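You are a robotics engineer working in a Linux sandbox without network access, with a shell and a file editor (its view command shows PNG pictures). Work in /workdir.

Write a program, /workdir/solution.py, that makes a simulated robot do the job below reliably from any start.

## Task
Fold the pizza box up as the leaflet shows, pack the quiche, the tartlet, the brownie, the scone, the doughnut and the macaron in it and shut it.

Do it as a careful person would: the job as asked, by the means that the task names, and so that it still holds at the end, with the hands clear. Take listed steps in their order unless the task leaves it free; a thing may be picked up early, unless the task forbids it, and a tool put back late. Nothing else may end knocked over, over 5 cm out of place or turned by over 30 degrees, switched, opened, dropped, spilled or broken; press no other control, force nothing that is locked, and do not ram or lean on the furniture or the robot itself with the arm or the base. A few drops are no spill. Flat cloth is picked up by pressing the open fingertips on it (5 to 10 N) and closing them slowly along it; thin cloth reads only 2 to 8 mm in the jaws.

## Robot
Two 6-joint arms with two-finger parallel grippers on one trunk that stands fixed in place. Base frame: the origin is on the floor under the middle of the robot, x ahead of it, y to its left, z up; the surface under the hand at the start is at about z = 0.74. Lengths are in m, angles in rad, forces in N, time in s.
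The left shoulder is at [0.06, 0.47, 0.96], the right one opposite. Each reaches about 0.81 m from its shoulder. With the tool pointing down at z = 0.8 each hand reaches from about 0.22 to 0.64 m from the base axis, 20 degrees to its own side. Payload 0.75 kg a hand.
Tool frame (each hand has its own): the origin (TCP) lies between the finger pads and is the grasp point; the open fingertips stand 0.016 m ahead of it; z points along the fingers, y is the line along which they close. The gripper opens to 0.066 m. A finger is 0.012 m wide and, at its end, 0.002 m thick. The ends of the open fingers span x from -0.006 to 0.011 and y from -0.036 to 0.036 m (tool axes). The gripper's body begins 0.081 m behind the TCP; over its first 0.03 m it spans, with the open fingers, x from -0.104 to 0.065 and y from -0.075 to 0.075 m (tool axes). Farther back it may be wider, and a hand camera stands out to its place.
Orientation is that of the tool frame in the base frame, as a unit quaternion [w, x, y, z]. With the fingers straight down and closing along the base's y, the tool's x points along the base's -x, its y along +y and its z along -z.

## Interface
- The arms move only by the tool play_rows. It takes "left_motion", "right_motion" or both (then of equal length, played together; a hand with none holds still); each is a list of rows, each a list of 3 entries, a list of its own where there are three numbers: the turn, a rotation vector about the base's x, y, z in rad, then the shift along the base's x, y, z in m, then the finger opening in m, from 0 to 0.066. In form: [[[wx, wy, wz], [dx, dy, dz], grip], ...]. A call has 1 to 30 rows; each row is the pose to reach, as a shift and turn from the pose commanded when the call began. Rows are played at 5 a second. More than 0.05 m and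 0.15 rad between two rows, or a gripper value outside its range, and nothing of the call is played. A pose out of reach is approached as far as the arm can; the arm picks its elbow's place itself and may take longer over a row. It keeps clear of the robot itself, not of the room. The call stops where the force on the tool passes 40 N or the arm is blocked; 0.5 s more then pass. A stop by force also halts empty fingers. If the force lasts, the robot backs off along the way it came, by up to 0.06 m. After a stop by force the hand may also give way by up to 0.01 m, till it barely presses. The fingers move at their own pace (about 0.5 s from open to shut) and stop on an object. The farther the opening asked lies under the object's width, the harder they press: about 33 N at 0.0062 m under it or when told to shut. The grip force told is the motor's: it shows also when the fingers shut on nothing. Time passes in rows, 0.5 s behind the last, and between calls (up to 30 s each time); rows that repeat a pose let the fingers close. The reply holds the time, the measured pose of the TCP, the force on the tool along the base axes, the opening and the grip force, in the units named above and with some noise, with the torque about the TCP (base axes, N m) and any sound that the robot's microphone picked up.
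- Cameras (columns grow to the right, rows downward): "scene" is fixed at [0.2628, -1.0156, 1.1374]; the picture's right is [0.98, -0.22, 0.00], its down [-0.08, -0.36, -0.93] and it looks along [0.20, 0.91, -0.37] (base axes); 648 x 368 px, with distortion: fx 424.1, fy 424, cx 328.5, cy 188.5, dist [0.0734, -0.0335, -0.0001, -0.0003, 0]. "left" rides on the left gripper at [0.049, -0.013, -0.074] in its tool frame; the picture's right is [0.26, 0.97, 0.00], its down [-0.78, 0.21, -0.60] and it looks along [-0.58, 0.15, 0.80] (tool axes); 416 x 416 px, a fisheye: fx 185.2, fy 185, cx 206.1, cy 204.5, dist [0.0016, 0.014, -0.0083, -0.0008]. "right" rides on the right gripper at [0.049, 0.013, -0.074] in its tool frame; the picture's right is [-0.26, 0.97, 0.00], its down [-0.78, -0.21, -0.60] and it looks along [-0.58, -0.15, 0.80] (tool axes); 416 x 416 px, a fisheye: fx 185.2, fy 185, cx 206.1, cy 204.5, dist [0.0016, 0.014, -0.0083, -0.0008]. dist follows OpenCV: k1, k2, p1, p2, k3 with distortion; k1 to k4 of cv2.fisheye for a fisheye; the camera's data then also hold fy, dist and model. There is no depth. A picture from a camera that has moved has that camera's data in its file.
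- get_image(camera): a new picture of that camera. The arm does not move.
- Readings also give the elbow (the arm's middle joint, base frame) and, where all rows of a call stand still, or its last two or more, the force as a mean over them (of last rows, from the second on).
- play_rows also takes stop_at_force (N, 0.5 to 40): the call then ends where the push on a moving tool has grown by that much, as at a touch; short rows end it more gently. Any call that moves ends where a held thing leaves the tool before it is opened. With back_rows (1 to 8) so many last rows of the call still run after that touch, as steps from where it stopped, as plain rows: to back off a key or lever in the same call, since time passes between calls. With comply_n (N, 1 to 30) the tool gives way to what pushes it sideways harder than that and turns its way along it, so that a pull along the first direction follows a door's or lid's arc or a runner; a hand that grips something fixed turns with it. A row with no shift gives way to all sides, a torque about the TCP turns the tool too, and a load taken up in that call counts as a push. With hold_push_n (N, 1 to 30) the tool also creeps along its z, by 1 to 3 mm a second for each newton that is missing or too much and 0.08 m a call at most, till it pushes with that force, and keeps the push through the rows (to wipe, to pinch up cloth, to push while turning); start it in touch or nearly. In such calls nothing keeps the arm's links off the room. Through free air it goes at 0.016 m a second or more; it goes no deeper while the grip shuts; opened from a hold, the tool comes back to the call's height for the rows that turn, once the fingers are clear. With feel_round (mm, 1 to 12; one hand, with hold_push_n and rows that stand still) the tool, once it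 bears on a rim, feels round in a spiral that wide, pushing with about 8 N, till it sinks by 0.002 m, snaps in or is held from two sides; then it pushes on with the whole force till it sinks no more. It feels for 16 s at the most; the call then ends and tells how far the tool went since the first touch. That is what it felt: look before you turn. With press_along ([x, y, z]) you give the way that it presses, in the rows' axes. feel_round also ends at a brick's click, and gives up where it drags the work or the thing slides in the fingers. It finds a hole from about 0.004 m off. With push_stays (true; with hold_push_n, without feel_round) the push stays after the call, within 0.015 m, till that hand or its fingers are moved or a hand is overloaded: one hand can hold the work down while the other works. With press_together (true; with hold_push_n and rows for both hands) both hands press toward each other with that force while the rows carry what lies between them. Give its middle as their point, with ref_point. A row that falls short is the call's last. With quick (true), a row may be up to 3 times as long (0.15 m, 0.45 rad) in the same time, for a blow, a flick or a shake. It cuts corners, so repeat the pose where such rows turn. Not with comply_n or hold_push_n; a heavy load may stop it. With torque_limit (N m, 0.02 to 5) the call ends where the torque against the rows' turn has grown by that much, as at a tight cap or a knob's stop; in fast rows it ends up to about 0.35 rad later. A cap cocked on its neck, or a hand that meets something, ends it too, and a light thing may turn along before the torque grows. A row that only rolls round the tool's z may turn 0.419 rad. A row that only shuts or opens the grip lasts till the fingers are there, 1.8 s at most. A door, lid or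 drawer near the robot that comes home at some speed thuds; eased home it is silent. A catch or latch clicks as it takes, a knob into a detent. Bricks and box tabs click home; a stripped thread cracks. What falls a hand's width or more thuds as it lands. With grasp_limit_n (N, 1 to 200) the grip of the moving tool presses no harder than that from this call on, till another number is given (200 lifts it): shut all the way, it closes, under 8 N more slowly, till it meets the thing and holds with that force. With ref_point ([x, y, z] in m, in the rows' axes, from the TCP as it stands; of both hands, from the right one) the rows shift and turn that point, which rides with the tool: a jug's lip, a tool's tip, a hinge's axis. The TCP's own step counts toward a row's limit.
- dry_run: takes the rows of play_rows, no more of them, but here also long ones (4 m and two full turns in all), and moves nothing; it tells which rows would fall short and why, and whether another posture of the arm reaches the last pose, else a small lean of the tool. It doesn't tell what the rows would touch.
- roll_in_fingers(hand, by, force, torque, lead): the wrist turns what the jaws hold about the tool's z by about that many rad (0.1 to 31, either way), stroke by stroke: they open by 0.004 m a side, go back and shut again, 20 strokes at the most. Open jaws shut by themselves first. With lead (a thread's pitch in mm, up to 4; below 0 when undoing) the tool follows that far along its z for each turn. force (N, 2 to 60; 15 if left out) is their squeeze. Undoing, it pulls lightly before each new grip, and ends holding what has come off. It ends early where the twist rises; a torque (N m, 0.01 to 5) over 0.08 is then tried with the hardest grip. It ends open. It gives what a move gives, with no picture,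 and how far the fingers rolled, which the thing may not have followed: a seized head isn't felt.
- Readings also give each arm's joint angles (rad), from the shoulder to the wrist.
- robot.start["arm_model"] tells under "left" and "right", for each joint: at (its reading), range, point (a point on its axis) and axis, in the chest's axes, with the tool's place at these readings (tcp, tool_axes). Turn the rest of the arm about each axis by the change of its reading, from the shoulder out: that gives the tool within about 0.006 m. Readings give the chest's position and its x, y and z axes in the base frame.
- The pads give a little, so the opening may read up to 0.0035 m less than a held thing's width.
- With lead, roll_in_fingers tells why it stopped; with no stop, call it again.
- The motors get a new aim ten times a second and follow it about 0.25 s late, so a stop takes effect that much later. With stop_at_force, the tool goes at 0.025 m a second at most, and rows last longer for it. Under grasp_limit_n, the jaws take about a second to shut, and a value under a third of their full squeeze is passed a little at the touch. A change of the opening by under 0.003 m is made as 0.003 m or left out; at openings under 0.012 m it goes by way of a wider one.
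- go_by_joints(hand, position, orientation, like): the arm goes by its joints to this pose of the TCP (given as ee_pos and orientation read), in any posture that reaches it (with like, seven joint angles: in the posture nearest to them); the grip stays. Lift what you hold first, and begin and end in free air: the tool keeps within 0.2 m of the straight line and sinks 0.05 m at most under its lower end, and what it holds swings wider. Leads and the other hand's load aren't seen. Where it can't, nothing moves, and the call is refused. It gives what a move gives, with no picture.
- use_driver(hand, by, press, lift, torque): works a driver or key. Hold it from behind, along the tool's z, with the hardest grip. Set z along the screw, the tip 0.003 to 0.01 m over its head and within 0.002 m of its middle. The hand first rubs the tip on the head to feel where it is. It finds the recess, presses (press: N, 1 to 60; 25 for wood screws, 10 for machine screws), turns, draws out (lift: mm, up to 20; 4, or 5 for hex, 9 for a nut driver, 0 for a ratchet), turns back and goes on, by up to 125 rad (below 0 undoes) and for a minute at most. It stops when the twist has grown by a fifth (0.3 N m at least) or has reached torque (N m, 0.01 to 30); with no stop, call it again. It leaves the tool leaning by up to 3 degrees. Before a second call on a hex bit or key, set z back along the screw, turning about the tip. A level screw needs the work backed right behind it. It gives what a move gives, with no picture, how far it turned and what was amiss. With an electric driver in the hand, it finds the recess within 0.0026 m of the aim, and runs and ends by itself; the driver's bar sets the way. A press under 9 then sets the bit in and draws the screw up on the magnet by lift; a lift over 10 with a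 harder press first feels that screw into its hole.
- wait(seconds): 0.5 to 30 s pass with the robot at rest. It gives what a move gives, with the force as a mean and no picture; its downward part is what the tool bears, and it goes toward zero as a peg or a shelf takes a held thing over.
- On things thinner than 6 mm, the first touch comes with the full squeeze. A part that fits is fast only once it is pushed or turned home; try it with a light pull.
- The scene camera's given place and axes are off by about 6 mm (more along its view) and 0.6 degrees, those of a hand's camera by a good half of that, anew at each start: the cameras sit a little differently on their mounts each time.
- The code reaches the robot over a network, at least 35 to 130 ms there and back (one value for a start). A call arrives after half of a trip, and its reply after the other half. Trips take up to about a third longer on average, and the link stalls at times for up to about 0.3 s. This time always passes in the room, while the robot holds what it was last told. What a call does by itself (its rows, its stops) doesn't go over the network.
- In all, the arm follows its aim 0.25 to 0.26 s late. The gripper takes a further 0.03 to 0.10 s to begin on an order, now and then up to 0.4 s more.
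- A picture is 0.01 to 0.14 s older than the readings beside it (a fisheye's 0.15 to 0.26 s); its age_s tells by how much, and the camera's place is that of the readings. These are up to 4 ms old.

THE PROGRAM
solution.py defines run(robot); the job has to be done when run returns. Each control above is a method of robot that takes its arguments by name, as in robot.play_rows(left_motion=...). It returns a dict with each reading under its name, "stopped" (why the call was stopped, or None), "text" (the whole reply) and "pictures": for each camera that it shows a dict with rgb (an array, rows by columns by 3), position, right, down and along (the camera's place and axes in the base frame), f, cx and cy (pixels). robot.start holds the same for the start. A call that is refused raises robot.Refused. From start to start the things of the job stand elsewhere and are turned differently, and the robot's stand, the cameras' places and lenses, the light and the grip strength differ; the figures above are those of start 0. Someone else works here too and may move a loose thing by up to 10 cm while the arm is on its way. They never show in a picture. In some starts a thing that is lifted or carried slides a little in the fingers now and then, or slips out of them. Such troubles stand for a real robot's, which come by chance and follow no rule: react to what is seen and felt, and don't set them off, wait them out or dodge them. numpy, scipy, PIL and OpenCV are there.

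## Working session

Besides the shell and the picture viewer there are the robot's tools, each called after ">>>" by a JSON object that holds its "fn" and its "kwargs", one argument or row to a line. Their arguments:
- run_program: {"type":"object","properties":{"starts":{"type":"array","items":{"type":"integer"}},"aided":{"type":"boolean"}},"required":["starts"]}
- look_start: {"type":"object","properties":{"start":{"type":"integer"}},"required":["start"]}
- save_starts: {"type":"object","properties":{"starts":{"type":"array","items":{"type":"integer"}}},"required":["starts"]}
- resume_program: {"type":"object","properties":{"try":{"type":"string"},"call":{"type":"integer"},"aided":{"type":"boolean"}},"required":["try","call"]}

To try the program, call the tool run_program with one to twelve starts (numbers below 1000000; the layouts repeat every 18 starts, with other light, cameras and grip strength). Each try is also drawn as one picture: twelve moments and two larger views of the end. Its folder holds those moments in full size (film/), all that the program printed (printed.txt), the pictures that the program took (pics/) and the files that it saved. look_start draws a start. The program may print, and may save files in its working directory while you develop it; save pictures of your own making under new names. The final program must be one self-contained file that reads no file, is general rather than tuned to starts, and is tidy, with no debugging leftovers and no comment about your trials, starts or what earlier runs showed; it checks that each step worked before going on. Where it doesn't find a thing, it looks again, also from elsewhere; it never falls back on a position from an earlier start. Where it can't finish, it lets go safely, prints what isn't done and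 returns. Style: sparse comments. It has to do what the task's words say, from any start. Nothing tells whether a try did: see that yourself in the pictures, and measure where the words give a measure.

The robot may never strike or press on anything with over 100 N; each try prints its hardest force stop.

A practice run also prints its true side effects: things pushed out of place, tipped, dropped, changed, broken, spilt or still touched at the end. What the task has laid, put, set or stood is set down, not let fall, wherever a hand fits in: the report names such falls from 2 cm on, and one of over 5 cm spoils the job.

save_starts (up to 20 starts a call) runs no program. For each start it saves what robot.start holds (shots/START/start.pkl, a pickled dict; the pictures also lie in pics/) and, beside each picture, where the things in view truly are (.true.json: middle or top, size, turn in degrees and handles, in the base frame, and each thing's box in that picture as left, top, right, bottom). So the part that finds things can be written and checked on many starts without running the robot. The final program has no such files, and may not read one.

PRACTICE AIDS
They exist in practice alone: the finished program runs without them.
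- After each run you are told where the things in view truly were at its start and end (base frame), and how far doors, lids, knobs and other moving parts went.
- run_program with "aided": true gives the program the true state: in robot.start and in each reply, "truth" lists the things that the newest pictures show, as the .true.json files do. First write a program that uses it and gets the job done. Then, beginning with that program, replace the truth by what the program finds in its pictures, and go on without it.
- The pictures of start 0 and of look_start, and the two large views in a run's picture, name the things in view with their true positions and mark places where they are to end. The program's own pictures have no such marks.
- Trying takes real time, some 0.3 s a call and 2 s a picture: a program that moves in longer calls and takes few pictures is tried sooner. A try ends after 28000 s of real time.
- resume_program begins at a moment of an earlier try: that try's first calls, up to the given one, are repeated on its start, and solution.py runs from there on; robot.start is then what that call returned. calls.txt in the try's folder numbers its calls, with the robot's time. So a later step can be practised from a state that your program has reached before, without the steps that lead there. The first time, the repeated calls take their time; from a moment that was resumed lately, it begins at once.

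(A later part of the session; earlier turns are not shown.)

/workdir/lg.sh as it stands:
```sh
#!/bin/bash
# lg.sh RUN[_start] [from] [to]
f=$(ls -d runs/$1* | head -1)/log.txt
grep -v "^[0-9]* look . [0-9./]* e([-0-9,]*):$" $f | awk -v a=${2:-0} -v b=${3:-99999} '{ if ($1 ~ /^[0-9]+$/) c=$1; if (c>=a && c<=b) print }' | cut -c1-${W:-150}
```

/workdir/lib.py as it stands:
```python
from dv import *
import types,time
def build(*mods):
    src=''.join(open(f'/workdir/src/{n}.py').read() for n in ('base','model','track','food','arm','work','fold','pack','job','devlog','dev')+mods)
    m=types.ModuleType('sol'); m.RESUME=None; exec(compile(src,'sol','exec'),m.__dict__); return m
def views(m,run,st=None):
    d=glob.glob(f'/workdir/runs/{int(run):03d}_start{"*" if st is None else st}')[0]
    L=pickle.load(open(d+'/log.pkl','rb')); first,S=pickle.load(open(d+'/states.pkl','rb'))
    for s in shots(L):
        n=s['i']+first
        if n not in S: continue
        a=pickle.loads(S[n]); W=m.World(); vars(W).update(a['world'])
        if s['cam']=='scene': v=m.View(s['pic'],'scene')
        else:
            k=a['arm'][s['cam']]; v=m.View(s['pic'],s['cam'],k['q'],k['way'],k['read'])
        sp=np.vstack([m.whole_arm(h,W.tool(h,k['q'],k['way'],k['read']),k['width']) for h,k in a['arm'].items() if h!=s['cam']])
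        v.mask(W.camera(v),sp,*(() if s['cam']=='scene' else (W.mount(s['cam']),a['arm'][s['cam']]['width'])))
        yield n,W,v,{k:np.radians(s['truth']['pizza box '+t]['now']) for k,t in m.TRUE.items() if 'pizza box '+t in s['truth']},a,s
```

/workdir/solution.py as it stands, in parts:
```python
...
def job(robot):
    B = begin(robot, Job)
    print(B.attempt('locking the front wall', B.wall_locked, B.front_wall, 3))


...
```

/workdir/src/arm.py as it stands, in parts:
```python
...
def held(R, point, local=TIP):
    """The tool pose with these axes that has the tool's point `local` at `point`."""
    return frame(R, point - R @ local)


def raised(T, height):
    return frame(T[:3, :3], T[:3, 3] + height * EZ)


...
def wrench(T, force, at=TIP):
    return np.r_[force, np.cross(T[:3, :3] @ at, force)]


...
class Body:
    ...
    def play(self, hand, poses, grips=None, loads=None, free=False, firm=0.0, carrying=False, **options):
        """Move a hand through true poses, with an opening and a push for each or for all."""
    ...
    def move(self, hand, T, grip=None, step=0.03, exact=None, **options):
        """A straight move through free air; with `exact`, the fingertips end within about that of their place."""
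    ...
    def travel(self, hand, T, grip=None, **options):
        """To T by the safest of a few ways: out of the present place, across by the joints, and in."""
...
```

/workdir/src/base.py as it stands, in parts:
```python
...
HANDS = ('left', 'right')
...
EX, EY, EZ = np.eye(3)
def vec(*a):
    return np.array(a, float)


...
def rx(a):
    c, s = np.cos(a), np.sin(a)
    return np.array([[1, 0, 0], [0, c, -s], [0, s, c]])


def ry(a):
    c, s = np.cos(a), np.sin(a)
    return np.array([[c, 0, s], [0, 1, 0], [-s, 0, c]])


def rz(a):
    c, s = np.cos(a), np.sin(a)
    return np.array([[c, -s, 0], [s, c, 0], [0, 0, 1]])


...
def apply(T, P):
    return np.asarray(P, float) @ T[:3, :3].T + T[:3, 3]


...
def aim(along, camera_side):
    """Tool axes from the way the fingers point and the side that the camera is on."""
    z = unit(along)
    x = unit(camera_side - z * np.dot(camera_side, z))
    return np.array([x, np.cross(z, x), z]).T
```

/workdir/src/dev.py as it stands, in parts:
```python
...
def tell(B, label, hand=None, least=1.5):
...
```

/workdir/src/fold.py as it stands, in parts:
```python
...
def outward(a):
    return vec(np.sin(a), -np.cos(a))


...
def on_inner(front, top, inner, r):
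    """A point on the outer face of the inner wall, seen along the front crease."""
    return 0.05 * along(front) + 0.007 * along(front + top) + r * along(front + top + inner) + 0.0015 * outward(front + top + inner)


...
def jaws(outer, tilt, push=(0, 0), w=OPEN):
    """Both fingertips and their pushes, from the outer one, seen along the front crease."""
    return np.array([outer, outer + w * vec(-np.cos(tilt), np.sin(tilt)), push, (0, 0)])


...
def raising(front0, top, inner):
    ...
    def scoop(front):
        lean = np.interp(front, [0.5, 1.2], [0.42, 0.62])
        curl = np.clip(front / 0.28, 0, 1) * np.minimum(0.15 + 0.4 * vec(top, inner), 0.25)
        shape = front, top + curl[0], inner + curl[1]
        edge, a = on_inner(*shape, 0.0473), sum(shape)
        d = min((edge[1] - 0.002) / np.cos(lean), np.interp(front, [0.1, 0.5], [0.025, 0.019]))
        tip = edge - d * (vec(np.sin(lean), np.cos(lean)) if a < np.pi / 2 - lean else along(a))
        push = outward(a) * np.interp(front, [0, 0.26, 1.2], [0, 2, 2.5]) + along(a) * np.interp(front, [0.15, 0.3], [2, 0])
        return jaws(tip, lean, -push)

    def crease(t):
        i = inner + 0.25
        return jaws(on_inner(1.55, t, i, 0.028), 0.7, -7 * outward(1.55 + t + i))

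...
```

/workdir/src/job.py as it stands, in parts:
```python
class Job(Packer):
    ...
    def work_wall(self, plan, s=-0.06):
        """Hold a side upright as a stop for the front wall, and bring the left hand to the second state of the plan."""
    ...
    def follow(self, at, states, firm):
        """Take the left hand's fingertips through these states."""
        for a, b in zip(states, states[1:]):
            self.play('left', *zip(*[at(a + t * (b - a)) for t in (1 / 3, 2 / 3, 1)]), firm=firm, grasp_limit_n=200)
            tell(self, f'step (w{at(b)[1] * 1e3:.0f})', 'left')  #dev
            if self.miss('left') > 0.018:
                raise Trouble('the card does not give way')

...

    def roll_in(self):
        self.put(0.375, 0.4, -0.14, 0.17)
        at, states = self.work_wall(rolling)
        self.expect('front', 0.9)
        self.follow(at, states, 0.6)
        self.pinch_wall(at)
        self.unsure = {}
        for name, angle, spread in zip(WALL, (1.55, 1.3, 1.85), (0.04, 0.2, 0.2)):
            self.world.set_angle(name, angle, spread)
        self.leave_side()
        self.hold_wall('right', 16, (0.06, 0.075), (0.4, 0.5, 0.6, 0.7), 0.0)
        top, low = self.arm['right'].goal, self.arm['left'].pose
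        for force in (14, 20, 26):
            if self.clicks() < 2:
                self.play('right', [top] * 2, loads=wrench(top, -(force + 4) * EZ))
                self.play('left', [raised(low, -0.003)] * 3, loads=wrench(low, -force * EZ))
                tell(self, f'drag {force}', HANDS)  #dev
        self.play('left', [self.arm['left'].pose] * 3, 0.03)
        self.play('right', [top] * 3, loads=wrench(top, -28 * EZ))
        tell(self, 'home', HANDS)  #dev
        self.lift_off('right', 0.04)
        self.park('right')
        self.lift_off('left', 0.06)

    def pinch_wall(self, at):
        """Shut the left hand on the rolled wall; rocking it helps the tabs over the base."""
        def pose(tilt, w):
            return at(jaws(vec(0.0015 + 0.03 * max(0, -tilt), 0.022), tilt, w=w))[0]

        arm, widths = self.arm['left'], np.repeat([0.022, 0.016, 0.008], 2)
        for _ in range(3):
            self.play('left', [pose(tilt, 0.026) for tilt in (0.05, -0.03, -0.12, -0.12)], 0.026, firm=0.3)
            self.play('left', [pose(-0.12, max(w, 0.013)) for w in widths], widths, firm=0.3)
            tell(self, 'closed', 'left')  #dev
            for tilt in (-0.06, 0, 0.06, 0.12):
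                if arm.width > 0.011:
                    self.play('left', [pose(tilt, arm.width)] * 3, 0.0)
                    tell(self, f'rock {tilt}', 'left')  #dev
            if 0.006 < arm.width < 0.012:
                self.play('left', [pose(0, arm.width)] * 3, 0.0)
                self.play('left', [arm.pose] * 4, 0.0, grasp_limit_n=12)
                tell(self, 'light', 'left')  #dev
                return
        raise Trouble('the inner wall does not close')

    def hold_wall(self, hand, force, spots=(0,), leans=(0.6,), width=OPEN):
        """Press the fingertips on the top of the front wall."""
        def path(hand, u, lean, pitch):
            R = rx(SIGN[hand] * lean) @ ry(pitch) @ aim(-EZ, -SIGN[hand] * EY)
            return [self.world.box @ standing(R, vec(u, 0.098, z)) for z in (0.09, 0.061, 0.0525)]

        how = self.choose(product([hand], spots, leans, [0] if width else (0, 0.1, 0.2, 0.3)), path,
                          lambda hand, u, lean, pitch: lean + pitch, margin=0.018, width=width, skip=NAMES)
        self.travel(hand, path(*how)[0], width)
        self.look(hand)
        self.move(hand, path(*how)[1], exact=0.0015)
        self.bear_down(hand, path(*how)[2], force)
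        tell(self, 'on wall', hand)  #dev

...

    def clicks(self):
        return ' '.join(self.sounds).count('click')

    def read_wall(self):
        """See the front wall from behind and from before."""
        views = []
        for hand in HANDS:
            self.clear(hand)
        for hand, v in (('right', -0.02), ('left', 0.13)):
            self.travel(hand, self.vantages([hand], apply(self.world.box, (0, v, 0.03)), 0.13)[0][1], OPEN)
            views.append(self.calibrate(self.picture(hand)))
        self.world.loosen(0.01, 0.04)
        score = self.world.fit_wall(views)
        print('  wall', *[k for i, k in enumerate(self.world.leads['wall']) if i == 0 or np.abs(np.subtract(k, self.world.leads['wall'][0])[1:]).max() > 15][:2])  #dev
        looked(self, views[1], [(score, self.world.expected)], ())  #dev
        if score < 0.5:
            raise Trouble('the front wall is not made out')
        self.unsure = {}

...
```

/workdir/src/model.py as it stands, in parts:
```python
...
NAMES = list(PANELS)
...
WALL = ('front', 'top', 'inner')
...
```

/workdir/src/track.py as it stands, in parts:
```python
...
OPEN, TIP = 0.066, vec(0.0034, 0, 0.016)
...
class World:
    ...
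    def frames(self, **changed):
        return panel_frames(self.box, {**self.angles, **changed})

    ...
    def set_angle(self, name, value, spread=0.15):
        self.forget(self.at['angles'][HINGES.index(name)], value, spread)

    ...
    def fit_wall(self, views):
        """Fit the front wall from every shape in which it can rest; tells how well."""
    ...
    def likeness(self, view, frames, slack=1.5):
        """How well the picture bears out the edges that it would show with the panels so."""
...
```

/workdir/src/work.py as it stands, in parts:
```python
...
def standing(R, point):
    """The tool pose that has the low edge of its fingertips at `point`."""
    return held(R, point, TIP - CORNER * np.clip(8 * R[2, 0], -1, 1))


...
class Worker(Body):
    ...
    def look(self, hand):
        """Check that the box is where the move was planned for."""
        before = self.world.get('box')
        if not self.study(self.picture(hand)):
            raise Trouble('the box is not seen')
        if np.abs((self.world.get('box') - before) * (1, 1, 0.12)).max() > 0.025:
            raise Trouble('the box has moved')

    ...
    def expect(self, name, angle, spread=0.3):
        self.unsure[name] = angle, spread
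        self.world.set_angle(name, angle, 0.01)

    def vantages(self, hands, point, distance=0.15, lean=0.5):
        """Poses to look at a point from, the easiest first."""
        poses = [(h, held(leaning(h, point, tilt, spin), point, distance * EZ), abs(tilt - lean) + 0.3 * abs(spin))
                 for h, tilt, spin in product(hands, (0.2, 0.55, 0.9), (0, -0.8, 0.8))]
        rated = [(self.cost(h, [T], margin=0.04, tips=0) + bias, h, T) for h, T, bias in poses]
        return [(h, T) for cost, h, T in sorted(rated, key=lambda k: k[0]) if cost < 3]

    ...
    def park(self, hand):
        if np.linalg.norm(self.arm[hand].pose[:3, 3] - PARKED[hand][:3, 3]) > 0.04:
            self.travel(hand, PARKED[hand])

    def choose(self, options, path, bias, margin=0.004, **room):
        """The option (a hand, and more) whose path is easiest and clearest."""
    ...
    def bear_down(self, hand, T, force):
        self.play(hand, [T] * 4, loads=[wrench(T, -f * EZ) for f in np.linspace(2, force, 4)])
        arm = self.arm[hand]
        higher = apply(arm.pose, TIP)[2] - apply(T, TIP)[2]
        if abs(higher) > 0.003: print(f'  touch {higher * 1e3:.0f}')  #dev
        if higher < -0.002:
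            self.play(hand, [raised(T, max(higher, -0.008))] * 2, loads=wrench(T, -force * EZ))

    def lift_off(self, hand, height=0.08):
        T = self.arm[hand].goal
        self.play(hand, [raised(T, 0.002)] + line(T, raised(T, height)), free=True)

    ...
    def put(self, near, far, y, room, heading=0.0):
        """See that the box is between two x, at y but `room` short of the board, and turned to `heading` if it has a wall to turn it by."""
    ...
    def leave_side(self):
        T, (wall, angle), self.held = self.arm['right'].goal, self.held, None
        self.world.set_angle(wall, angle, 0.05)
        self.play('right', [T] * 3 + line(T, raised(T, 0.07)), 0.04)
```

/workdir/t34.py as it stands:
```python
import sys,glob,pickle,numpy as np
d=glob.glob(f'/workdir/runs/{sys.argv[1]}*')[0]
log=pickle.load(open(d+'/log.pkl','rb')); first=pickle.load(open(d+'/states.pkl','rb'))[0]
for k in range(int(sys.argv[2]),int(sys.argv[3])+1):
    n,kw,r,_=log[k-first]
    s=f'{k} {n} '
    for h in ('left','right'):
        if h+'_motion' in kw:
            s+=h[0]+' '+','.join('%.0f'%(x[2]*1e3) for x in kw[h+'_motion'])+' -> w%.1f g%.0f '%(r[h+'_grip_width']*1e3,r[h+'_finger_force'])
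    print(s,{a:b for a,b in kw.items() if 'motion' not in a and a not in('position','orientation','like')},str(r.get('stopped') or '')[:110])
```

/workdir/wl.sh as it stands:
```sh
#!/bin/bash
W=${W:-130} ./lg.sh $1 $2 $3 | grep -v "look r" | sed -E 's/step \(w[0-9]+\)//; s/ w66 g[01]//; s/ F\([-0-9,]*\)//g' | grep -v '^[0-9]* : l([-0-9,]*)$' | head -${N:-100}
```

```bash
cd /workdir && sed -n '/^class World/,$p' src/track.py; cat t14.py
```

```text
class World:
    """Kalman filter over the box's pose, its creases, and the errors of both arms and their cameras."""

    def __init__(self):
        sizes = [('box', vec(.1, .1, .5)), ('angles', np.full(len(HINGES), 1e-3)), ('scene', vec(.008, .008, .008, .005, .005, .008))]
        for h in HANDS:
            sizes += [(h + 'offset', vec(.03, .012, .02, .05, .05, .05)), (h + 'local', LOCAL), (h + 'play', PLAY / 2),
                      (h + 'mount', vec(.004, .004, .004, .003, .003, .005))]
        ends = np.cumsum([len(s) for _, s in sizes])
        self.at = {name: np.arange(e - len(s), e) for (name, s), e in zip(sizes, ends)}
        self.x = np.zeros(ends[-1])
        self.P = np.diag(np.concatenate([s for _, s in sizes])**2)
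        self.anchor = {h: np.zeros(6) for h in HANDS}
        for h in HANDS:
            self.x[self.at[h + 'play']] = PLAY

    def get(self, name):
        return self.x[self.at[name]]

    @property
    def box(self):
        x, y, yaw = self.get('box')
        return frame(rz(yaw), (x, y, TABLE + CARD / 2))

    @property
    def angles(self):
        return dict(zip(HINGES, self.get('angles')))

    def frames(self, **changed):
        return panel_frames(self.box, {**self.angles, **changed})

    def forget(self, index, value, spread):
        self.x[index] = value
        self.P[index, :] = self.P[:, index] = 0
        self.P[index, index] = np.square(spread)

    def set_angle(self, name, value, spread=0.15):
        self.forget(self.at['angles'][HINGES.index(name)], value, spread)

    def loosen(self, shift=0.003, turn=0.015):
        i, j = self.at['box'], self.at['angles']
        self.P[i, i] += vec(shift, shift, turn)**2
        self.P[j, j] += (np.abs(self.x[j]) > 0.05) * 0.015**2

    def crease(self, name, s=0.0):
        """A frame on a crease, s from its middle: x toward the panel that hangs on it, z up from the other."""
        parent, at, way, _ = PANELS[name]
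        x = vec(*way, 0)
        return self.frames()[parent] @ frame(np.array([x, np.cross(EZ, x), EZ]).T, vec(*at, 0) + s * np.abs(np.cross(x, EZ)))

    def shadows(self, eye, z, turn):
        """The panels' outlines as they lie on the plane z when seen from `eye`, with the box turned so."""
        frames = panel_frames(frame(rz(turn), self.box[:3, 3]), self.angles)
        corners = [apply(frames[n], np.c_[PANELS[n][3], np.zeros(len(PANELS[n][3]))]) for n in NAMES]
        return [eye[:2] + (c - eye)[:, :2] * ((eye[2] - z) / (eye[2] - c[:, 2:]).clip(0.05)) for c in corners]

    def memory(self, hand, q):
        return np.exp(-np.linalg.norm((q - self.anchor[hand]) * [1, 1, 1, .5, .5, .3]) / 0.7)

    def error(self, hand, q, way):
        """True joint angles less those read."""
        return self.get(hand + 'offset') + self.get(hand + 'local') * self.memory(hand, q) - self.get(hand + 'play') * way

    def tool(self, hand, q, way, read):
        return fk(hand, q + self.error(hand, q, way)) @ inv(fk(hand, q)) @ read

    def arrive(self, hand, q):
        a, i = self.memory(hand, q), self.at[hand + 'local']
        self.x[i] *= a
        self.P[i, :] *= a
        self.P[:, i] *= a
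        self.P[i, i] += (1 - a * a) * LOCAL**2 + 0.0007**2
        self.anchor[hand] = q

    def mount(self, hand):
        m = self.get(hand + 'mount')
        return MOUNT[hand] @ frame(rotv(m[:3]), m[3:])

    def camera(self, view):
        if view.hand == 'scene':
            m = self.get('scene')
            return camera_frame(view.cam) @ frame(rotv(m[:3]), m[3:])
        return self.tool(view.hand, view.q, view.way, view.read) @ self.mount(view.hand)

    def arm_rows(self, H, hand, q, way, points, grad):
        """How a measurement grad . point changes with the joint errors, for points that ride on the hand."""
        _, on, axes = chain(hand, q + self.error(hand, q, way))
        lever = np.stack([(np.cross(a, points - p) * grad).sum(1) for p, a in zip(on, axes)], 1)
        H[:, self.at[hand + 'offset']] = H[:, self.at[hand + 'local']] = lever
        H[:, self.at[hand + 'play']] = -lever * way

    def camera_rows(self, view, C, points, grad):
        H = np.zeros((len(points), len(self.x)))
        if view.hand != 'scene':
            self.arm_rows(H, view.hand, view.q, view.way, points, -grad)
        i = self.at['scene' if view.hand == 'scene' else view.hand + 'mount']
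        H[:, i] = -np.c_[np.cross(points - C[:3, 3], grad) @ C[:3, :3], grad @ C[:3, :3]]
        return H

    def update(self, measure, rounds):
        """Iterated robust update; measure(k) gives residuals, their rows and their spread."""
        x0, info = self.x.copy(), np.linalg.inv(self.P)
        for k in range(rounds):
            r, H, sigma, scale = measure(k)
            step = np.zeros(len(x0))
            for _ in range(4):
                w = 1 / sigma**2 / (1 + ((r - H @ step) / scale)**2)
                A = info + H.T @ (H * w[:, None])
                step = np.linalg.solve(A, H.T @ (w * r) - info @ (self.x - x0))
            self.x = self.x + step
        self.P = np.linalg.inv(A)

    def marks(self, view, frames, faint=False):
        """The outlines and creases that this picture should show."""
        C = self.camera(view)
        eye = C[:3, 3]
        panel, kind, hinge = np.tile([MARK_PANEL, MARK_KIND, MARK_HINGE], 2)
        T = np.array([frames[n] for n in NAMES])[panel]
        side = np.repeat([1, -1], len(MARK_AT))
        face, out = T[:, :3, 2] * side[:, None], np.einsum('nij,nj->ni', T[:, :3, :3], np.tile(MARK_OUT, (2, 1)))
        points = np.einsum('nij,nj->ni', T[:, :3, :3], np.tile(MARK_AT, (2, 1))) + T[:, :3, 3] + face * CARD / 2
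        far = np.linalg.norm(points - eye, axis=1)
        sight = (points - eye) / far[:, None]
        shows, rim = -(sight * face).sum(1), -(sight * out).sum(1)
        lying = (points[:, 2] < TABLE + 2 * CARD) & (np.abs(face[:, 2]) > 0.99)
        bend = np.array([0] + [np.arccos(min(1, frames[h][:3, 2] @ frames[PANELS[h][0]][:3, 2])) for h in HINGES])[hinge]
        crease = (kind == FOLD) & (bend < 0.1) & (panel == hinge) & (side > 0) & ~np.isin(hinge, UNMARKED)
        ok = np.where(lying | crease, shows > 0.12, (shows > 0) != (rim > 0)) & (sight @ C[:3, 2] > 0.3)
        ok &= (kind != FOLD) | crease | (bend > 0.5) & ((side < 0) | lying)
        panel, kind, face, out, points, far, sight, rim, lying, crease = [
            a[ok] for a in (panel, kind, face, out, points, far, sight, rim, lying, crease)]
        uv, n, grad, t = view.normals(C, points, np.cross(face, out), out + face * ~(lying | crease)[:, None])
        ok = view.clear(uv) & (first_hit(frames, eye, sight, panel) > far - 0.005) & (np.linalg.norm(t, axis=1) > 60)
        free = np.isinf(first_hit(frames, eye, rays(view.cam, uv + 2.5 * n) @ C[:3, :3].T, panel))
        ok &= (kind == HOLE) | crease | free | (kind == CUT) & (faint | lying & (rim > 0.4))
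        return C, [a[ok] for a in (panel, points, uv, n, grad, t, crease, free)]

    def edges(self, view, frames, reach):
        C, (panel, points, uv, n, grad, t, crease, _) = self.marks(view, frames)
        if len(uv) < 3:
            return np.zeros(0), np.zeros((0, len(self.x))), np.zeros(0, bool), panel, crease
        H = self.camera_rows(view, C, points, grad)
        H[:, self.at['box']] = np.c_[grad[:, :2], np.cross(points - self.box[:3, 3], grad)[:, 2]]
        for k, name in enumerate(HINGES):
            _, at, way, _ = PANELS[name]
            axis = frames[name][:3, :3] @ np.cross(vec(*way, 0), EZ)
            H[:, self.at['angles'][k]] = MOVED_BY[panel, k] * (np.cross(axis, points - apply(frames[name], vec(*at, 0))) * grad).sum(1)
        radius = np.clip(2 + 2.5 * np.sqrt(((H @ self.P) * H).sum(1)), 2.5, reach)
        steps = np.arange(-np.ceil(radius.max()) - 4.5, np.ceil(radius.max()) + 4.6, 0.5)
        brown = view.profile(view.brown, uv, n, t, steps)
        bright = view.profile(view.bright, uv, n, t, steps)
        drop = (brown[:, 7:-9] - brown[:, 9:-7]) / (0.5 * brown[:, 4:-12].clip(0) + 25)
        dip = (0.5 * (bright[:, :-16] + bright[:, 16:]) + np.minimum(bright[:, :-16], bright[:, 16:])) / 1.5
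        dip = (dip * 0.75 - bright[:, 8:-8]) / (bright[:, 8:-8] + 20) * 4
        steps = steps[8:-8]
        strength = np.where(crease[:, None], dip, drop) * (1 - 0.4 * (steps / radius[:, None])**2)
        r, best = peak(np.where(np.abs(steps) <= radius[:, None] + 0.5, strength, 0), steps)
        found = (best > 0.09) & view.clear(uv + r[:, None] * n) & ~(crease & (radius > 6))
        self.debug = (uv, n, r, found)  #dev
        return r, H, found, panel, crease

    def see(self, view, reach=20, unsure=()):
        """Refine everything from a picture, leaving out the panels that hang on the creases `unsure`."""
        reaches = [reach]
        while reaches[-1] > 3:
            reaches.append(max(3, reaches[-1] * 0.6))
        reaches.append(3)
        steady = ~MOVED_BY[:, [HINGES.index(n) for n in unsure]].any(1)

        def measure(k):
            r, H, found, panel, crease = self.edges(view, self.frames(), reaches[k])
            found &= steady[panel]
            return r[found], H[found], np.where(crease[found], 1.8, 1.2), max(0.6, reaches[k] / 5)

        self.update(measure, len(reaches))

    def surprise(self, x, P):
        """How unlikely it is that the arms' and cameras' errors have changed so much from the state x."""
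        i = np.concatenate([k for name, k in self.at.items() if name not in ('box', 'angles') and 'mount' not in name])
        change = (self.x - x)[i]
        return change @ np.linalg.solve(P[np.ix_(i, i)], change)

    def agreement(self, view):
        """The share of the expected edges that lie where they should."""
        r, _, found, _, crease = self.edges(view, self.frames(), 3)
        self.expected = (~crease).sum()  #dev
        return (found & ~crease & (np.abs(r) < 1.5)).sum() / ((~crease).sum() + 8)

    def doubtful(self, view):
        """The creases of panels that are in view but not where they are thought to be."""
        r, _, found, panel, crease = self.edges(view, self.frames(), 3)
        shown, met = [np.bincount(panel[k & ~crease], minlength=len(NAMES)) for k in (True, found & (np.abs(r) < 1.5))]
        lost = [name for name, n, m in zip(NAMES, shown, met) if n >= 12 and m < 0.25 * n]
        return {c for name in lost for c in lineage(name) if self.angles[c] > 0.05}

    def search(self, view, guesses):
        """Try the creases `guesses` (name: angle, spread) at all likely angles; tells which of them the picture settles."""
        names = list(guesses)
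        mean, spread = np.array(list(guesses.values())).T
        ways = list(np.eye(len(names)))
        ways += [ways[i] - ways[j] for j, n in enumerate(names) for i, m in enumerate(names) if PANELS[n][0] == m]
        scores, ears = {}, np.isin(names, EARS)
        low, high = np.where(ears, -0.9, np.maximum(-0.05, mean - 3 * spread)), mean + np.minimum(3 * spread, 0.35)

        def rate(angles):
            key = tuple(np.round(angles, 3))
            if key not in scores:
                odds = np.minimum(0.5 * ((angles - mean) / spread)**2, np.where(ears, 3, np.inf))
                scores[key] = self.likeness(view, self.frames(**dict(zip(names, angles)))) - odds.sum()
            return scores[key]

        best = mean
        for way in ways * min(2, len(names)):
            trials = [best + way * k * 0.06 for k in range(-42, 31)]
            best = max((a for a in trials if ((low <= a) & (a <= high)).all()), key=rate, default=best)
        for name, angle, s in zip(names, best, spread):
            self.set_angle(name, angle, min(s, 0.05))
        lead = [min(rate(best) - rate(best + k * way) for k in (-.48, -.36, -.24, .24, .36, .48)) for way in ways[:len(names)]]
        self.leads = dict(zip(names, lead))  #dev
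        return [name for name, by in zip(names, lead) if by > 3]

    def fit(self, view, guesses, span=0.0):
        """Fit the box, which may seem `span` off its place, to a picture; tells how well, and which guesses it settles."""
        settled = []
        for name, (angle, _) in guesses.items():
            self.set_angle(name, angle, 0.01)
        if span:
            self.pull(view, self.locate([view], span))
        if guesses:
            spread = self.P.copy()
            self.see(view, unsure=guesses)
            self.P = spread
            settled = self.search(view, guesses)
        self.see(view, 7 if guesses else 20)
        return self.agreement(view), settled

    def fit_wall(self, views):
        """Fit the front wall from every shape in which it can rest; tells how well."""
        x, P, fits = self.x, self.P, []
        for front, over in [*product((0, .35, .7, 1.05), (0, .4, .8, 1.3, 1.9)), (1.57, 3.14)]:
            self.x, self.P, top = x.copy(), P.copy(), np.interp(over, [0, 0.8, 3.14], [0, 0.75, 1.4])
            for name, angle in zip(WALL, (front, top, over - top)):
                self.set_angle(name, angle, 0.05 if name == 'inner' and over < 1 else 0.15)
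            for view in views:
                self.see(view, 25)
            front, top, inner = [self.angles[n] for n in WALL]
            if min(front, top, inner) > -0.2 and (top + inner > 2.8 if front > 1.3 else top + inner < 2.3):
                fits.append((sum(self.likeness(v, self.frames()) for v in views), self.x, self.P))
        _, self.x, self.P = max(fits, key=lambda k: k[0], default=(0, x, P))
        self.leads = {'wall': [(round(k[0]), *np.degrees(k[1][self.at['angles'][:3]]).round()) for k in sorted(fits, key=lambda k: -k[0])]}  #dev
        return min(self.agreement(v) for v in views)

    def pull(self, view, seems):
        """Share out between the box and the camera that the box seems to be at `seems`."""
        local = vec((.1, .1, 0), (-.1, .1, 0), (.1, -.2, 0), (-.1, -.2, 0)).repeat(2, 0)
        grad, spread = np.tile(np.eye(3)[:2], (4, 1)), self.P.copy()
        seen = apply(inv(self.camera(view)) @ frame(rz(seems[2]), (*seems[:2], TABLE)), local)

        def measure(_):
            C, points = self.camera(view), apply(self.box, local)
            H = self.camera_rows(view, C, points, grad)
            H[:, self.at['box']] = np.c_[grad[:, :2], np.cross(points - self.box[:3, 3], grad)[:, 2]]
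            return ((apply(C, seen) - points) * grad).sum(1), H, 0.006, 1.0

        self.update(measure, 2)
        self.P = spread

    def locate(self, views, span):
        """Find the box roughly from its brown outline, within `span` of where it was."""
        x, y, yaw = self.get('box')

        def outline(eye, turn):
            return [shape - (x, y) for shape in self.shadows(eye, TABLE, turn)]

        clues = [(brownness(v, self.camera(v), TABLE), partial(outline, self.camera(v)[:3, 3])) for v in views]
        turns = yaw + np.arange(-span, span + 1e-6, 0.01) * 4
        return match(clues, turns, (x, y), span)

    def likeness(self, view, frames, slack=1.5):
        """How well the picture bears out the edges that it would show with the panels so."""
        _, (_, _, uv, n, _, t, crease, free) = self.marks(view, frames, True)
        if len(uv) < 3:
            return 0.0
        steps = np.arange(-slack - 1, slack + 1.1, 0.5)
        brown, bright = [view.profile(image, uv, n, t, steps) for image in (view.brown, view.bright)]
        drop = ((brown[:, :-4] - brown[:, 4:]) / (0.5 * brown[:, :-4].clip(0) + 25)).max(1)
        step = np.abs(np.log((bright[:, :-4] + 15) / (bright[:, 4:] + 15))).max(1)
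        score = np.where(free, np.clip(drop / 0.3, 0, 1) - 0.5, 0.7 * (np.clip(step / 0.2, 0, 1) - 0.5))
        spacing, apart = np.linalg.norm(t, axis=1) * 0.005, uv - uv[:, None]
        across, by = [np.abs((apart * way[:, None]).sum(2)) for way in (n, n[:, ::-1] * (1, -1))]
        sharing = ((across < 3) & (by < np.maximum(spacing, 3)[:, None] / 2)).sum(1)
        return (score / sharing)[~crease].sum()

    def see_fingers(self, view, width):
        """Find where the camera sits on its hand from the outline of the fingertips."""
        points, along, out = [], [], []
        for s in (-1, 1):
            a, b = vec(.0083, s * width / 2, .016), vec(-.0015, s * width / 2, .016)
            points += [a + (b - a) * t for t in (.2, .35, .5, .65, .8)]
            along, out = along + [EX] * 5, out + [EZ] * 5
            for t in np.linspace(.002, .026, 7):
                d, e = vec(.2046, s * .4148, -1), vec(-.35, s * .0945, -1)
                points += [a + d * t + vec(0, s * .0021, 0), b + e * t]
                along, out = along + [d, e], out + [EX, -EX]
        points, along, out = np.array(points), np.array(along), np.array(out)
        edge = np.tile([0] * 5 + [1, 2] * 7, 2) + np.repeat([0, 3], 19)
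        i, image = self.at[view.hand + 'mount'], view.bright + 1.5 * view.brown.clip(0)
        level = np.log(image + 20)
        C = self.mount(view.hand)
        n = view.normals(C, points, along, out)[1]

        def rate(shifts):
            moved = apply(inv(C), points) - (shifts - self.x[i[3:]])[:, None]
            at = pixels(view.cam, moved.reshape(-1, 3)).reshape(len(shifts), -1, 2)
            contrast = (sample(level, at + 1.5 * n) - sample(level, at - 1.5 * n)).clip(-0.1, 0.35)
            edges = np.array([contrast[:, edge == k].mean(1) for k in range(6)])
            return (edges.min(0) + edges.mean(0)) / 2

        score, first = rate(self.x[None, i[3:]])[0], self.P[i[3], i[3]] > 0.002**2
        self.note = score.round(2)  #dev
        if first or score < 0.26:
            grid = np.linspace(-0.009, 0.009, 31)
            shifts = np.stack(np.meshgrid(grid, grid, 1.6 * grid), -1).reshape(-1, 3)
            scores = rate(shifts)
            self.note = score.round(2), scores.max().round(2)  #dev
            if scores.max() > (0.25 if first else max(0.22, score + 0.1)):
                self.forget(i[3:], shifts[scores.argmax()], 0.0019)
            elif first or score < 0.15:
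                return

        def measure(k):
            C = self.mount(view.hand)
            uv, n, grad, t = view.normals(C, points, along, out)
            H = np.zeros((len(points), len(self.x)))
            H[:, i] = -np.c_[np.cross(points - C[:3, 3], grad) @ C[:3, :3], grad @ C[:3, :3]]
            steps = np.arange(-3.5, 3.6, 0.5)
            v = view.profile(image, uv, n, t * 0.5, steps)
            r, best = peak(v[:, 2:] - v[:, :-2], steps[1:-1])
            return r[best > 10], H[best > 10], 1.0, 3.0 if k == 0 else 0.7

        self.update(measure, 4)
from lib import *
m=build()
ims=[];lab=[]
for arg in sys.argv[1:]:
    run,call=arg.split(':'); run,_,st=run.partition('/')
    for n,W,v,T,a,s in views(m,run,st or None):
        if n==int(call):
            C,(p,pts,uv,nn,g,t,cr,free)=W.marks(v,W.frames(),True)
            im=cv2.resize(np.clip(v.cam['rgb']*1.25,0,255).astype(np.uint8),None,fx=1.5,fy=1.5,interpolation=cv2.INTER_CUBIC).copy()
            e=cv2.Canny(cv2.resize(v.robot*255,None,fx=1.5,fy=1.5),50,100)>0; im[e]=(255,0,0)
            for (x,y),f in zip(uv*1.5+.25,free): cv2.circle(im,(int(x),int(y)),1,(0,255,0) if f else (0,0,255),-1)
            ims.append(im[:520]);lab.append(arg)
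sheet(ims,2,labels=lab)
```

```bash
cd /workdir && python3 t34.py 092 376 384 | cut -c1-60; python3 t14.py 92:379 92:382 92:383 92:380 92:378 92:377 >/dev/null; echo
```

```text
376 play_rows r 0 -> w0.0 g26  {} 
377 play_rows l 30,30,30,30 -> w29.9 g0  {} 
378 go_by_joints  {'hand': 'right'} 
379 play_rows r 66 -> w65.9 g0  {} 
380 get_image  {'camera': 'right'} 
381 go_by_joints  {'hand': 'left'} 
382 play_rows l 66 -> w65.9 g0  {} 
383 get_image  {'camera': 'left'} 
384 go_by_joints  {'hand': 'left'} 
```

View /workdir/v/a.png

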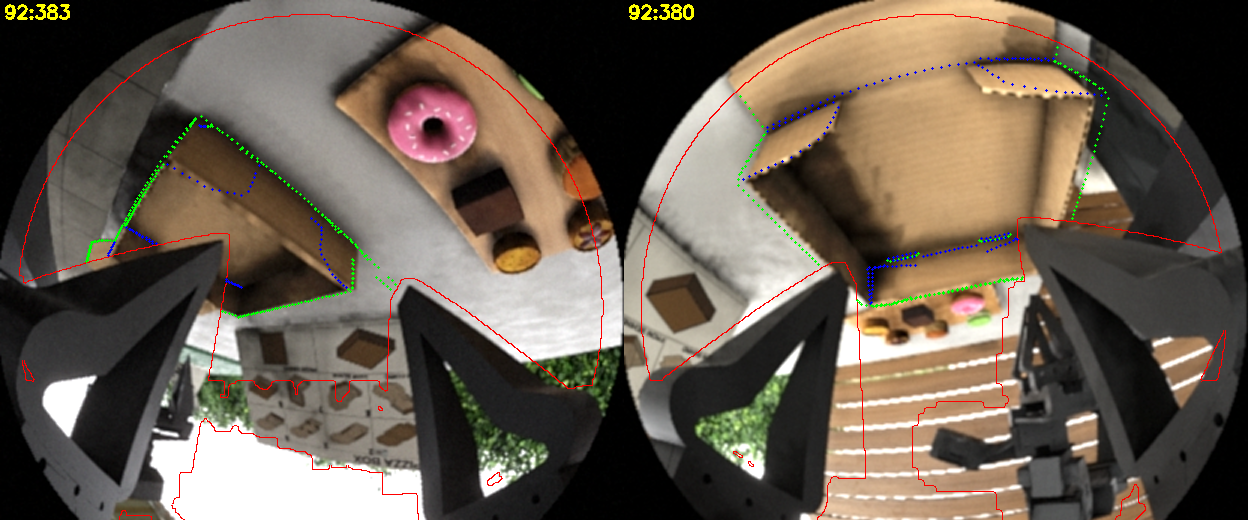

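```bash
cd /workdir && python3 - <<'E'
import sys
sys.path.insert(0,'/workdir'); from ed import sub
sub('fold','''np.interp(front, [0.1, 0.5], [0.025, 0.019]))''','''np.interp(front, [0.1, 0.5, 0.75, 1.2], [0.025, 0.019, 0.021, 0.031]))''')
sub('fold','''        i = inner + 0.25
        return jaws(on_inner(1.55, t, i, 0.028), 0.7, -7 * outward(1.55 + t + i))''','''        i = inner + 0.2
        return jaws(on_inner(1.56, t, i, 0.015), 0.7, -8 * outward(1.56 + t + i))''')
sub('track','''    def fit_wall(self, views):
        """Fit the front wall from every shape in which it can rest; tells how well."""''','''    def fit_wall(self, views, clicked):
        """Fit the front wall from every shape in which it can rest; tells how well."""''')
sub('track','''fits.append((sum(self.likeness(v, self.frames()) for v in views), self.x, self.P))''','''fits.append((sum(self.likeness(v, self.frames()) for v in views) + 20 * clicked * (front > 1.3), self.x, self.P))''')
sub('job','''(('right', -0.02), ('left', 0.13)):
            self.travel(hand, self.vantages([hand], apply(self.world.box, (0, v, 0.03)), 0.13)[0][1], OPEN)''','''(('right', 0.08), ('left', 0.06)):
            self.travel(hand, self.vantages([hand], apply(self.world.box, (0, v, 0.03)))[0][1], OPEN)''')
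sub('job','''self.world.fit_wall(views)''','''self.world.fit_wall(views, self.clicks() >= 2)''')
s=open('/workdir/src/job.py').read()
a=s.index('    def roll_in(self):'); b=s.index('    def pinch_wall(')
s=s[:a]+'''    def roll_in(self):
        self.put(0.36, 0.385, -0.14, 0.17, -0.15)
        at, states = self.work_wall(rolling)
        self.expect('front', 0.9)
        self.follow(at, states, 0.6)
        self.pinch_wall(at)
        self.unsure = {}
        for name, angle, spread in zip(WALL, (1.55, 1.3, 1.85), (0.04, 0.2, 0.2)):
            self.world.set_angle(name, angle, spread)
        self.leave_side()
        self.seat_tabs()
        self.park('right')
        if self.clicks() < 2:
            self.play('left', *zip(*[at(state)[:2] for state in states[::-1]]))
        self.lift_off('left', 0.06)

    def seat_tabs(self):
        """While the left hand holds the wall shut, the right one presses with its fingertips' edge across the top."""
        def path(hand, c, lean, pitch):
            R = rx(lean) @ ry(pitch) @ rz(-0.8) @ aim(-EZ, c * EY)
            return [self.world.box @ held(R, vec(0.077, 0.0945, z)) for z in (0.09, 0.064, 0.055)]

        how = self.choose(product(['right'], (-1, 1), (0.45, 0.6), (0.3, 0.45)), path,
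                          lambda hand, c, lean, pitch: 2 * lean - pitch, margin=0.015, width=0, skip=NAMES)
        self.travel('right', path(*how)[0], 0.0)
        self.look('right')
        self.move('right', path(*how)[1], exact=0.0015)
        self.bear_down('right', path(*how)[2], 12)
        tell(self, 'on wall', 'right')  #dev
        top, low = self.arm['right'].goal, self.arm['left'].pose
        for force in (12, 17, 22):
            if self.clicks() < 2:
                self.play('right', [top] * 2, loads=wrench(top, -(force + 6) * EZ))
                self.play('left', [raised(low, -0.003)] * 3, loads=wrench(low, -force * EZ))
                tell(self, f'drag {force}', HANDS)  #dev
        self.play('left', [raised(low, -0.002)] * 2)
        if self.clicks() >= 2:
            self.play('left', [self.arm['left'].goal] * 3, 0.03)
            self.play('right', [top] * 3, loads=wrench(top, -26 * EZ))
        tell(self, 'home', HANDS)  #dev
        self.lift_off('right', 0.04)

'''+s[b:]
a=s.index('    def hold_wall('); b=s.index('    def clicks(')
s=s[:a]+'''    def hold_wall(self, force, leans=(0.6,)):
        """Press the left hand's open fingertips on the top of the front wall."""
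        def path(hand, lean):
            return [self.world.box @ standing(rx(-lean) @ aim(-EZ, EY), vec(0, 0.098, z)) for z in (0.09, 0.061, 0.0525)]

        self.park('right')
        how = self.choose(product(['left'], leans), path, lambda hand, lean: lean, margin=0.018, skip=NAMES)
        self.travel('left', path(*how)[0], OPEN)
        self.look('left')
        self.move('left', path(*how)[1], exact=0.0015)
        self.bear_down('left', path(*how)[2], force)
        tell(self, 'on wall', 'left')  #dev

    def press_home(self):
        self.put(0.375, 0.42, -0.14, 0.15)
        self.hold_wall(28, (0.3, 0.4, 0.5, 0.6))
        self.lift_off('left', 0.06)

'''+s[b:]
s=s.replace("""        self.park('right')
        self.hold_wall('left', 12)""","""        self.hold_wall(12)""")
open('/workdir/src/job.py','w').write(s)
E
grep -n "hold_wall" src/pack.py src/job.py; ./mk.py x1 077_start0@247 077_start2@374 077_start5@260 077_start14@244
```

```text
src/job.py:164:    def hold_wall(self, force, leans=(0.6,)):
src/job.py:179:        self.hold_wall(28, (0.3, 0.4, 0.5, 0.6))
src/job.py:235:        self.hold_wall(12)
src/job.py:264:        self.hold_wall(12)
/workdir/runs/077_start0 247 ['clock']
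/workdir/runs/077_start2 374 ['clock']
/workdir/runs/077_start5 260 ['clock']
/workdir/runs/077_start14 244 ['clock']
```

>>> {"fn": "resume_program", "kwargs": {
  "try": "077_start0",
  "call": 247,
  "aided": true
}}

```text
start 0: the program ran to its end; ended at 730 s after 226 calls; force stops 0; side effects: none; picture: runs/093_start0/film.png
truly, at the start (base frame, m): pizza box middle [0.435, -0.171, 0.741], turned 179.0 degrees; quiche middle [0.557, 0.168, 0.759], turned -24.0 degrees; pizza box inside top [0.435, -0.173, 0.743], turned 179.0 degrees; tartlet middle [0.632, 0.135, 0.759], turned -24.0 degrees; brownie middle [0.59, 0.243, 0.76], turned -24.0 degrees; scone middle [0.665, 0.21, 0.763], turned -24.0 degrees; doughnut middle [0.622, 0.318, 0.761], turned -24.0 degrees; macaron middle [0.697, 0.286, 0.761], turned -24.0 degrees; pizza box right front ear middle [0.316, -0.042, 0.741], turned to -0.0 degrees (shut 90.0, open 0.0); pizza box right side middle [0.313, -0.169, 0.741], turned to 0.0 degrees (shut 90.0, open 0.0); pizza box front wall middle [0.437, -0.045, 0.741], turned to -0.0 degrees (shut 90.0, open 0.0); pizza box wall top middle [0.438, -0.016, 0.741], turned to -0.0 degrees (shut 90.0, open 0.0); pizza box inner wall middle [0.438, 0.012, 0.741], turned to 0.0 degrees (shut 90.0, open 0.0); pastry board middle [0.627, 0.227, 0.745], turned -24.0 degrees; pizza box right back ear middle [0.311, -0.295, 0.741], turned to 0.0 degrees (shut 90.0, open 0.0); pizza box left front ear middle [0.559, -0.046, 0.741], turned to -0.0 degrees (shut 90.0, open 0.0)
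truly, at the end (base frame, m): pizza box middle [0.362, -0.127, 0.741], turned 171.0 degrees; quiche middle [0.557, 0.168, 0.759], turned -24.0 degrees; pizza box inside top [0.362, -0.129, 0.743], turned 171.0 degrees; tartlet middle [0.632, 0.135, 0.759], turned -24.0 degrees; brownie middle [0.59, 0.243, 0.76], turned -24.0 degrees; scone middle [0.665, 0.21, 0.763], turned -24.0 degrees; doughnut middle [0.622, 0.318, 0.761], turned -24.0 degrees; macaron middle [0.697, 0.286, 0.761], turned -24.0 degrees; pizza box inner wall middle [0.383, 0.009, 0.782], turned to 62.4 degrees (shut 90.0, open 0.0); pizza box wall top middle [0.385, 0.022, 0.759], turned to 47.5 degrees (shut 90.0, open 0.0); pizza box right side middle [0.263, -0.112, 0.766], turned to 80.1 degrees (shut 90.0, open 0.0); pizza box left front ear middle [0.449, -0.039, 0.771], turned to 85.4 degrees (shut 90.0, open 0.0); pizza box front wall middle [0.381, -0.003, 0.749], turned to 17.1 degrees (shut 90.0, open 0.0); pizza box right front ear middle [0.306, -0.016, 0.771], turned to 85.1 degrees (shut 90.0, open 0.0); pizza box right back ear middle [0.275, -0.214, 0.771], turned to 88.7 degrees (shut 90.0, open 0.0); pizza box left side middle [0.462, -0.142, 0.766], turned to 79.4 degrees (shut 90.0, open 0.0)
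truly, parts that move: pizza box right front ear turns from 90 (shut) to 0 (open) degrees: -0 at the start, -0 to 90.3 on the way, 85.1 at the end; pizza box right side turns from 90 (shut) to 0 (open) degrees: 0 at the start, 0 to 92 on the way, 80.1 at the end; pizza box front wall turns from 90 (shut) to 0 (open) degrees: -0 at the start, -0.8 to 90.7 on the way, 17.1 at the end; pizza box wall top turns from 90 (shut) to 0 (open) degrees: -0 at the start, -0.2 to 88.1 on the way, 47.5 at the end; pizza box inner wall turns from 90 (shut) to 0 (open) degrees: 0 at the start, 0 to 111.7 on the way, 62.4 at the end; pizza box right back ear turns from 90 (shut) to 0 (open) degrees: 0 at the start, 0 to 89.1 on the way, 88.7 at the end; pizza box left front ear turns from 90 (shut) to 0 (open) degrees: -0 at the start, -0 to 102.3 on the way, 85.4 at the end; pizza box back wall turns from 90 (shut) to 0 (open) degrees: -0.2 at the start, -0.7 to 1.1 on the way, 0 at the end
473 calls, cpu 47
  doubts {'side+': (73, 91)}
locking the front wall: the card does not give way
  wall (175, 16.0, 51.0, 60.0) (102, 42.0, 51.0, 50.0)
False
```

```bash
cd /workdir; ./wl.sh 093 | cut -c1-200
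```

```text
  wall (172, 2.0, -3.0, -0.0) (168, -8.0, 18.0, -6.0)
253 look l 0.87/243 e(-3,-6,-2): s+=80 s-=80 fe+=90 fe-=88 be+=88 box(394,-213,742,1,t0)
253 == locking the front wall:
  chose right side- 0 -1 0.0 cost 0.00 strain 0.00
262 put at [ 0.36  -0.165 -0.15 ]: box(364,-162,742,-8,t0) r(1,-1,-0) w40 g0
  chose left 1 -0.0 cost 0.00 strain 0.00
  chose right side- -0.06 1 0.0 cost 0.38 strain 0.10
274 look l 0.93/178 e(-3,-4,-1): s-=90
276 tipped: s-=84 box(366,-158,757,-8,t6) l(-1,1,-0) r(1,2,1) w2 g33
279 down: s-=92 front=7 top=4 inner=3 box(363,-163,745,-9,t3) l(-1,2,-2) r(1,-2,-3) w2 g32
282 : front=14 top=8 inner=7 box(363,-166,745,-10,t3) l(-0,3,-2)
283 : front=26 l(-2,0,-2)
284 : front=41 l(0,1,-1)
285 : front=57 l(2,1,2)
286 : front=70 top=6 inner=5 l(2,-1,2)
287 : fe-=90 front=91 top=10 l(-3,-1,-2)
288 : top=13 inner=8 l(0,2,-2)
289 : fe+=93 top=23 l(1,4,-1)
290 : fe+=97 top=45 l(2,3,-0)
291 : fe+=99 top=54 box(362,-169,745,-10,t3) l(4,4,3)
292 : fe+=102 top=67 inner=11 l(5,4,5)
  wall (161, 52.0, 37.0, 3.0) (115, 47.0, 44.0, 33.0)
302 look l 0.74/248 e(-1,-4,-1) [front~52 lead -1] [top~37 lead -1] [inner~3 lead -1]: s-=80 fe+=91 fe-=88 front=51 top=39 inner=2
302 == locking the front wall:
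  chose right side- 0 -1 0.0 cost 0.00 strain 0.00
311 put at [ 0.365 -0.14  -0.15 ]: box(369,-134,742,-8,t0) r(1,0,0) w40 g0
  chose left 1 -0.0 cost 0.46 strain 0.46
  chose right side- -0.04 1 0.15 cost 0.43 strain 0.00
323 look l 0.82/210 e(-9,5,-1): s-=92 box(367,-136,748,-8,t5)
325 : l(1,1,-0) w47 g0
326 : front=58 l(1,0,-0) w47 g0
327 : front=66 l(-0,1,0) w47 g0
328 : front=74 top=43 l(0,-0,0) w47 g0
329 : front=79 top=48 l(1,0,0) w47 g0
330 : top=55 inner=4 l(0,-1,-1) w44 g0
331 : front=82 top=58 l(0,-0,0) w44 g1
332 : fe+=93 top=66 inner=7 l(1,-1,1) w42 g1
333 : fe+=95 top=68 l(3,0,4) w42 g2
334 : fe+=98 top=78 inner=9 l(3,-1,4) w39 g2
335 : top=85 inner=11 l(4,-1,6) w37 g2
336 : top=82 inner=18 l(5,-3,9) w34 g1
337 : top=88 inner=23 l(5,-4,8) w32 g2
338 : top=86 inner=28 l(6,-5,11) w30 g3
339 : fe+=95 top=78 inner=44 l(6,-7,13) w28 g10
  stop left in row 4 (left hand): the held thing left the tool; 
343 closed: fe+=90 front=90 top=70 inner=111 box(363,-129,748,-6,t6) l(-21,-8,-14) w11 g16
345 light: l(-0,-0,-0) w9 g22
  chose right -1 0.45 0.3 cost 0.96 strain 0.31
  touch -4
356 on wall: box(357,-133,744,-10,t1) r(1,-1,-0) w0 g25
358 drag 12: l(1,-0,1) w8 g21 r(-0,-0,-1) w0 g24
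360 drag 17: l(1,-0,0) w8 g22 r(-0,-0,-1) w0 g24
362 drag 22: fe-=90 top=72 inner=108 l(1,0,0) w8 g22 r(-0,-0,-2) w0 g25
363 home: l(0,-0,-1) w8 g21 r(-1,-0,-2) w0 g24
  wall (145, 91.0, 81.0, 100.0) (80, 58.0, 58.0, 52.0)
375 look l 0.81/286 e(1,-4,-1) [fe+~84 !] [fe-~84 !] [top~81 !] [inner~100 !]: top=70 box(356,-132,741,-10,t0)
375 == locking the front wall:
  chose right side- 0 -1 0.0 cost 0.00 strain 0.00
384 put at [ 0.38 -0.14  0.  ]: s-=81 fe+=88 fe-=87 front=52 top=46 inner=65 box(384,-134,741,0,t0) r(0,0,-0) w40 g0
  chose right side- 0 -1 0.0 cost 0.00 strain 0.00
392 put at [ 0.38 -0.14  0.  ]: box(386,-151,741,0,t0) r(1,-0,0) w40 g0
  chose right side- 0 -1 0.0 cost 0.00 strain 0.00
400 put at [ 0.38 -0.14  0.  ]: r(-1,0,-1) w40 g0
  chose left 0.5 cost 0.50 strain 0.00
406 look l 0.78/271 e(-11,8,-0) [s-~90 !] [be-~84 !] [front~92 !] [top~86 !] [inner~103 !]: s+=80
  touch -41
409 on wall: fe+=81 fe-=81 front=0 top=57 inner=94 box(385,-174,742,2,t1) l(-8,20,-35)
  wall (94, 32.0, 59.0, 68.0) (89, 32.0, 75.0, 47.0)
416 look l 0.51/239 e(-15,2,-1) [s+~75 !] [s-~87 !] [fe+~88 !] [front~32 !] [top~59 !]: front=16 top=48 inner=66 box(387,-180,742,
416 == locking the front wall:
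  chose right side- 0 -1 0.0 cost 0.00 strain 0.00
425 put at [ 0.372 -0.14  -0.15 ]: box(373,-142,742,-8,t0) r(0,-0,0) w40 g0
  chose right side- 0 -1 0.0 cost 0.00 strain 0.00
  doubts {'side+': (73, 91)}
433 put at [ 0.365 -0.14  -0.15 ]: box(372,-135,741,-8,t0) r(0,-0,-1) w40 g0
  chose right side- 0 -1 0.0 cost 0.00 strain 0.00
441 put at [ 0.365 -0.14  -0.15 ]: box(372,-129,742,-8,t0) r(-1,0,-1) w40 g0
  chose left 1 0.1 cost 0.63 strain 0.53
  chose right side- -0.04 1 0.15 cost 0.43 strain 0.00
453 look l 0.80/171 e(-7,1,-2) [fe+~88 !] [be-~79 !] [front~30 !] [inner~72 !]: s-=90 box(357,-125,744,-7,t3)
457 : fe-=83 inner=68 l(1,2,0) w33 g0
458 : fe+=84 top=68 box(359,-128,745,-8,t3) l(8,9,-4) w31 g3
459 : fe-=84 top=76 inner=61 box(360,-133,745,-10,t3) l(14,16,-3) w31 g3
locking the front wall: the card does not give way
467 look l 0.87/320 e(-8,-4,-0) [s-~92 !] [be-~78 !] [front~17 lead 34] [inner~70 !]: s-=80 top=48 box(362,-127,741,-9,t0)
  wall (175, 16.0, 51.0, 60.0) (102, 42.0, 51.0, 50.0)
473 look l 0.82/295 e(-5,-9,-1) [be-~78 !]:
False
```

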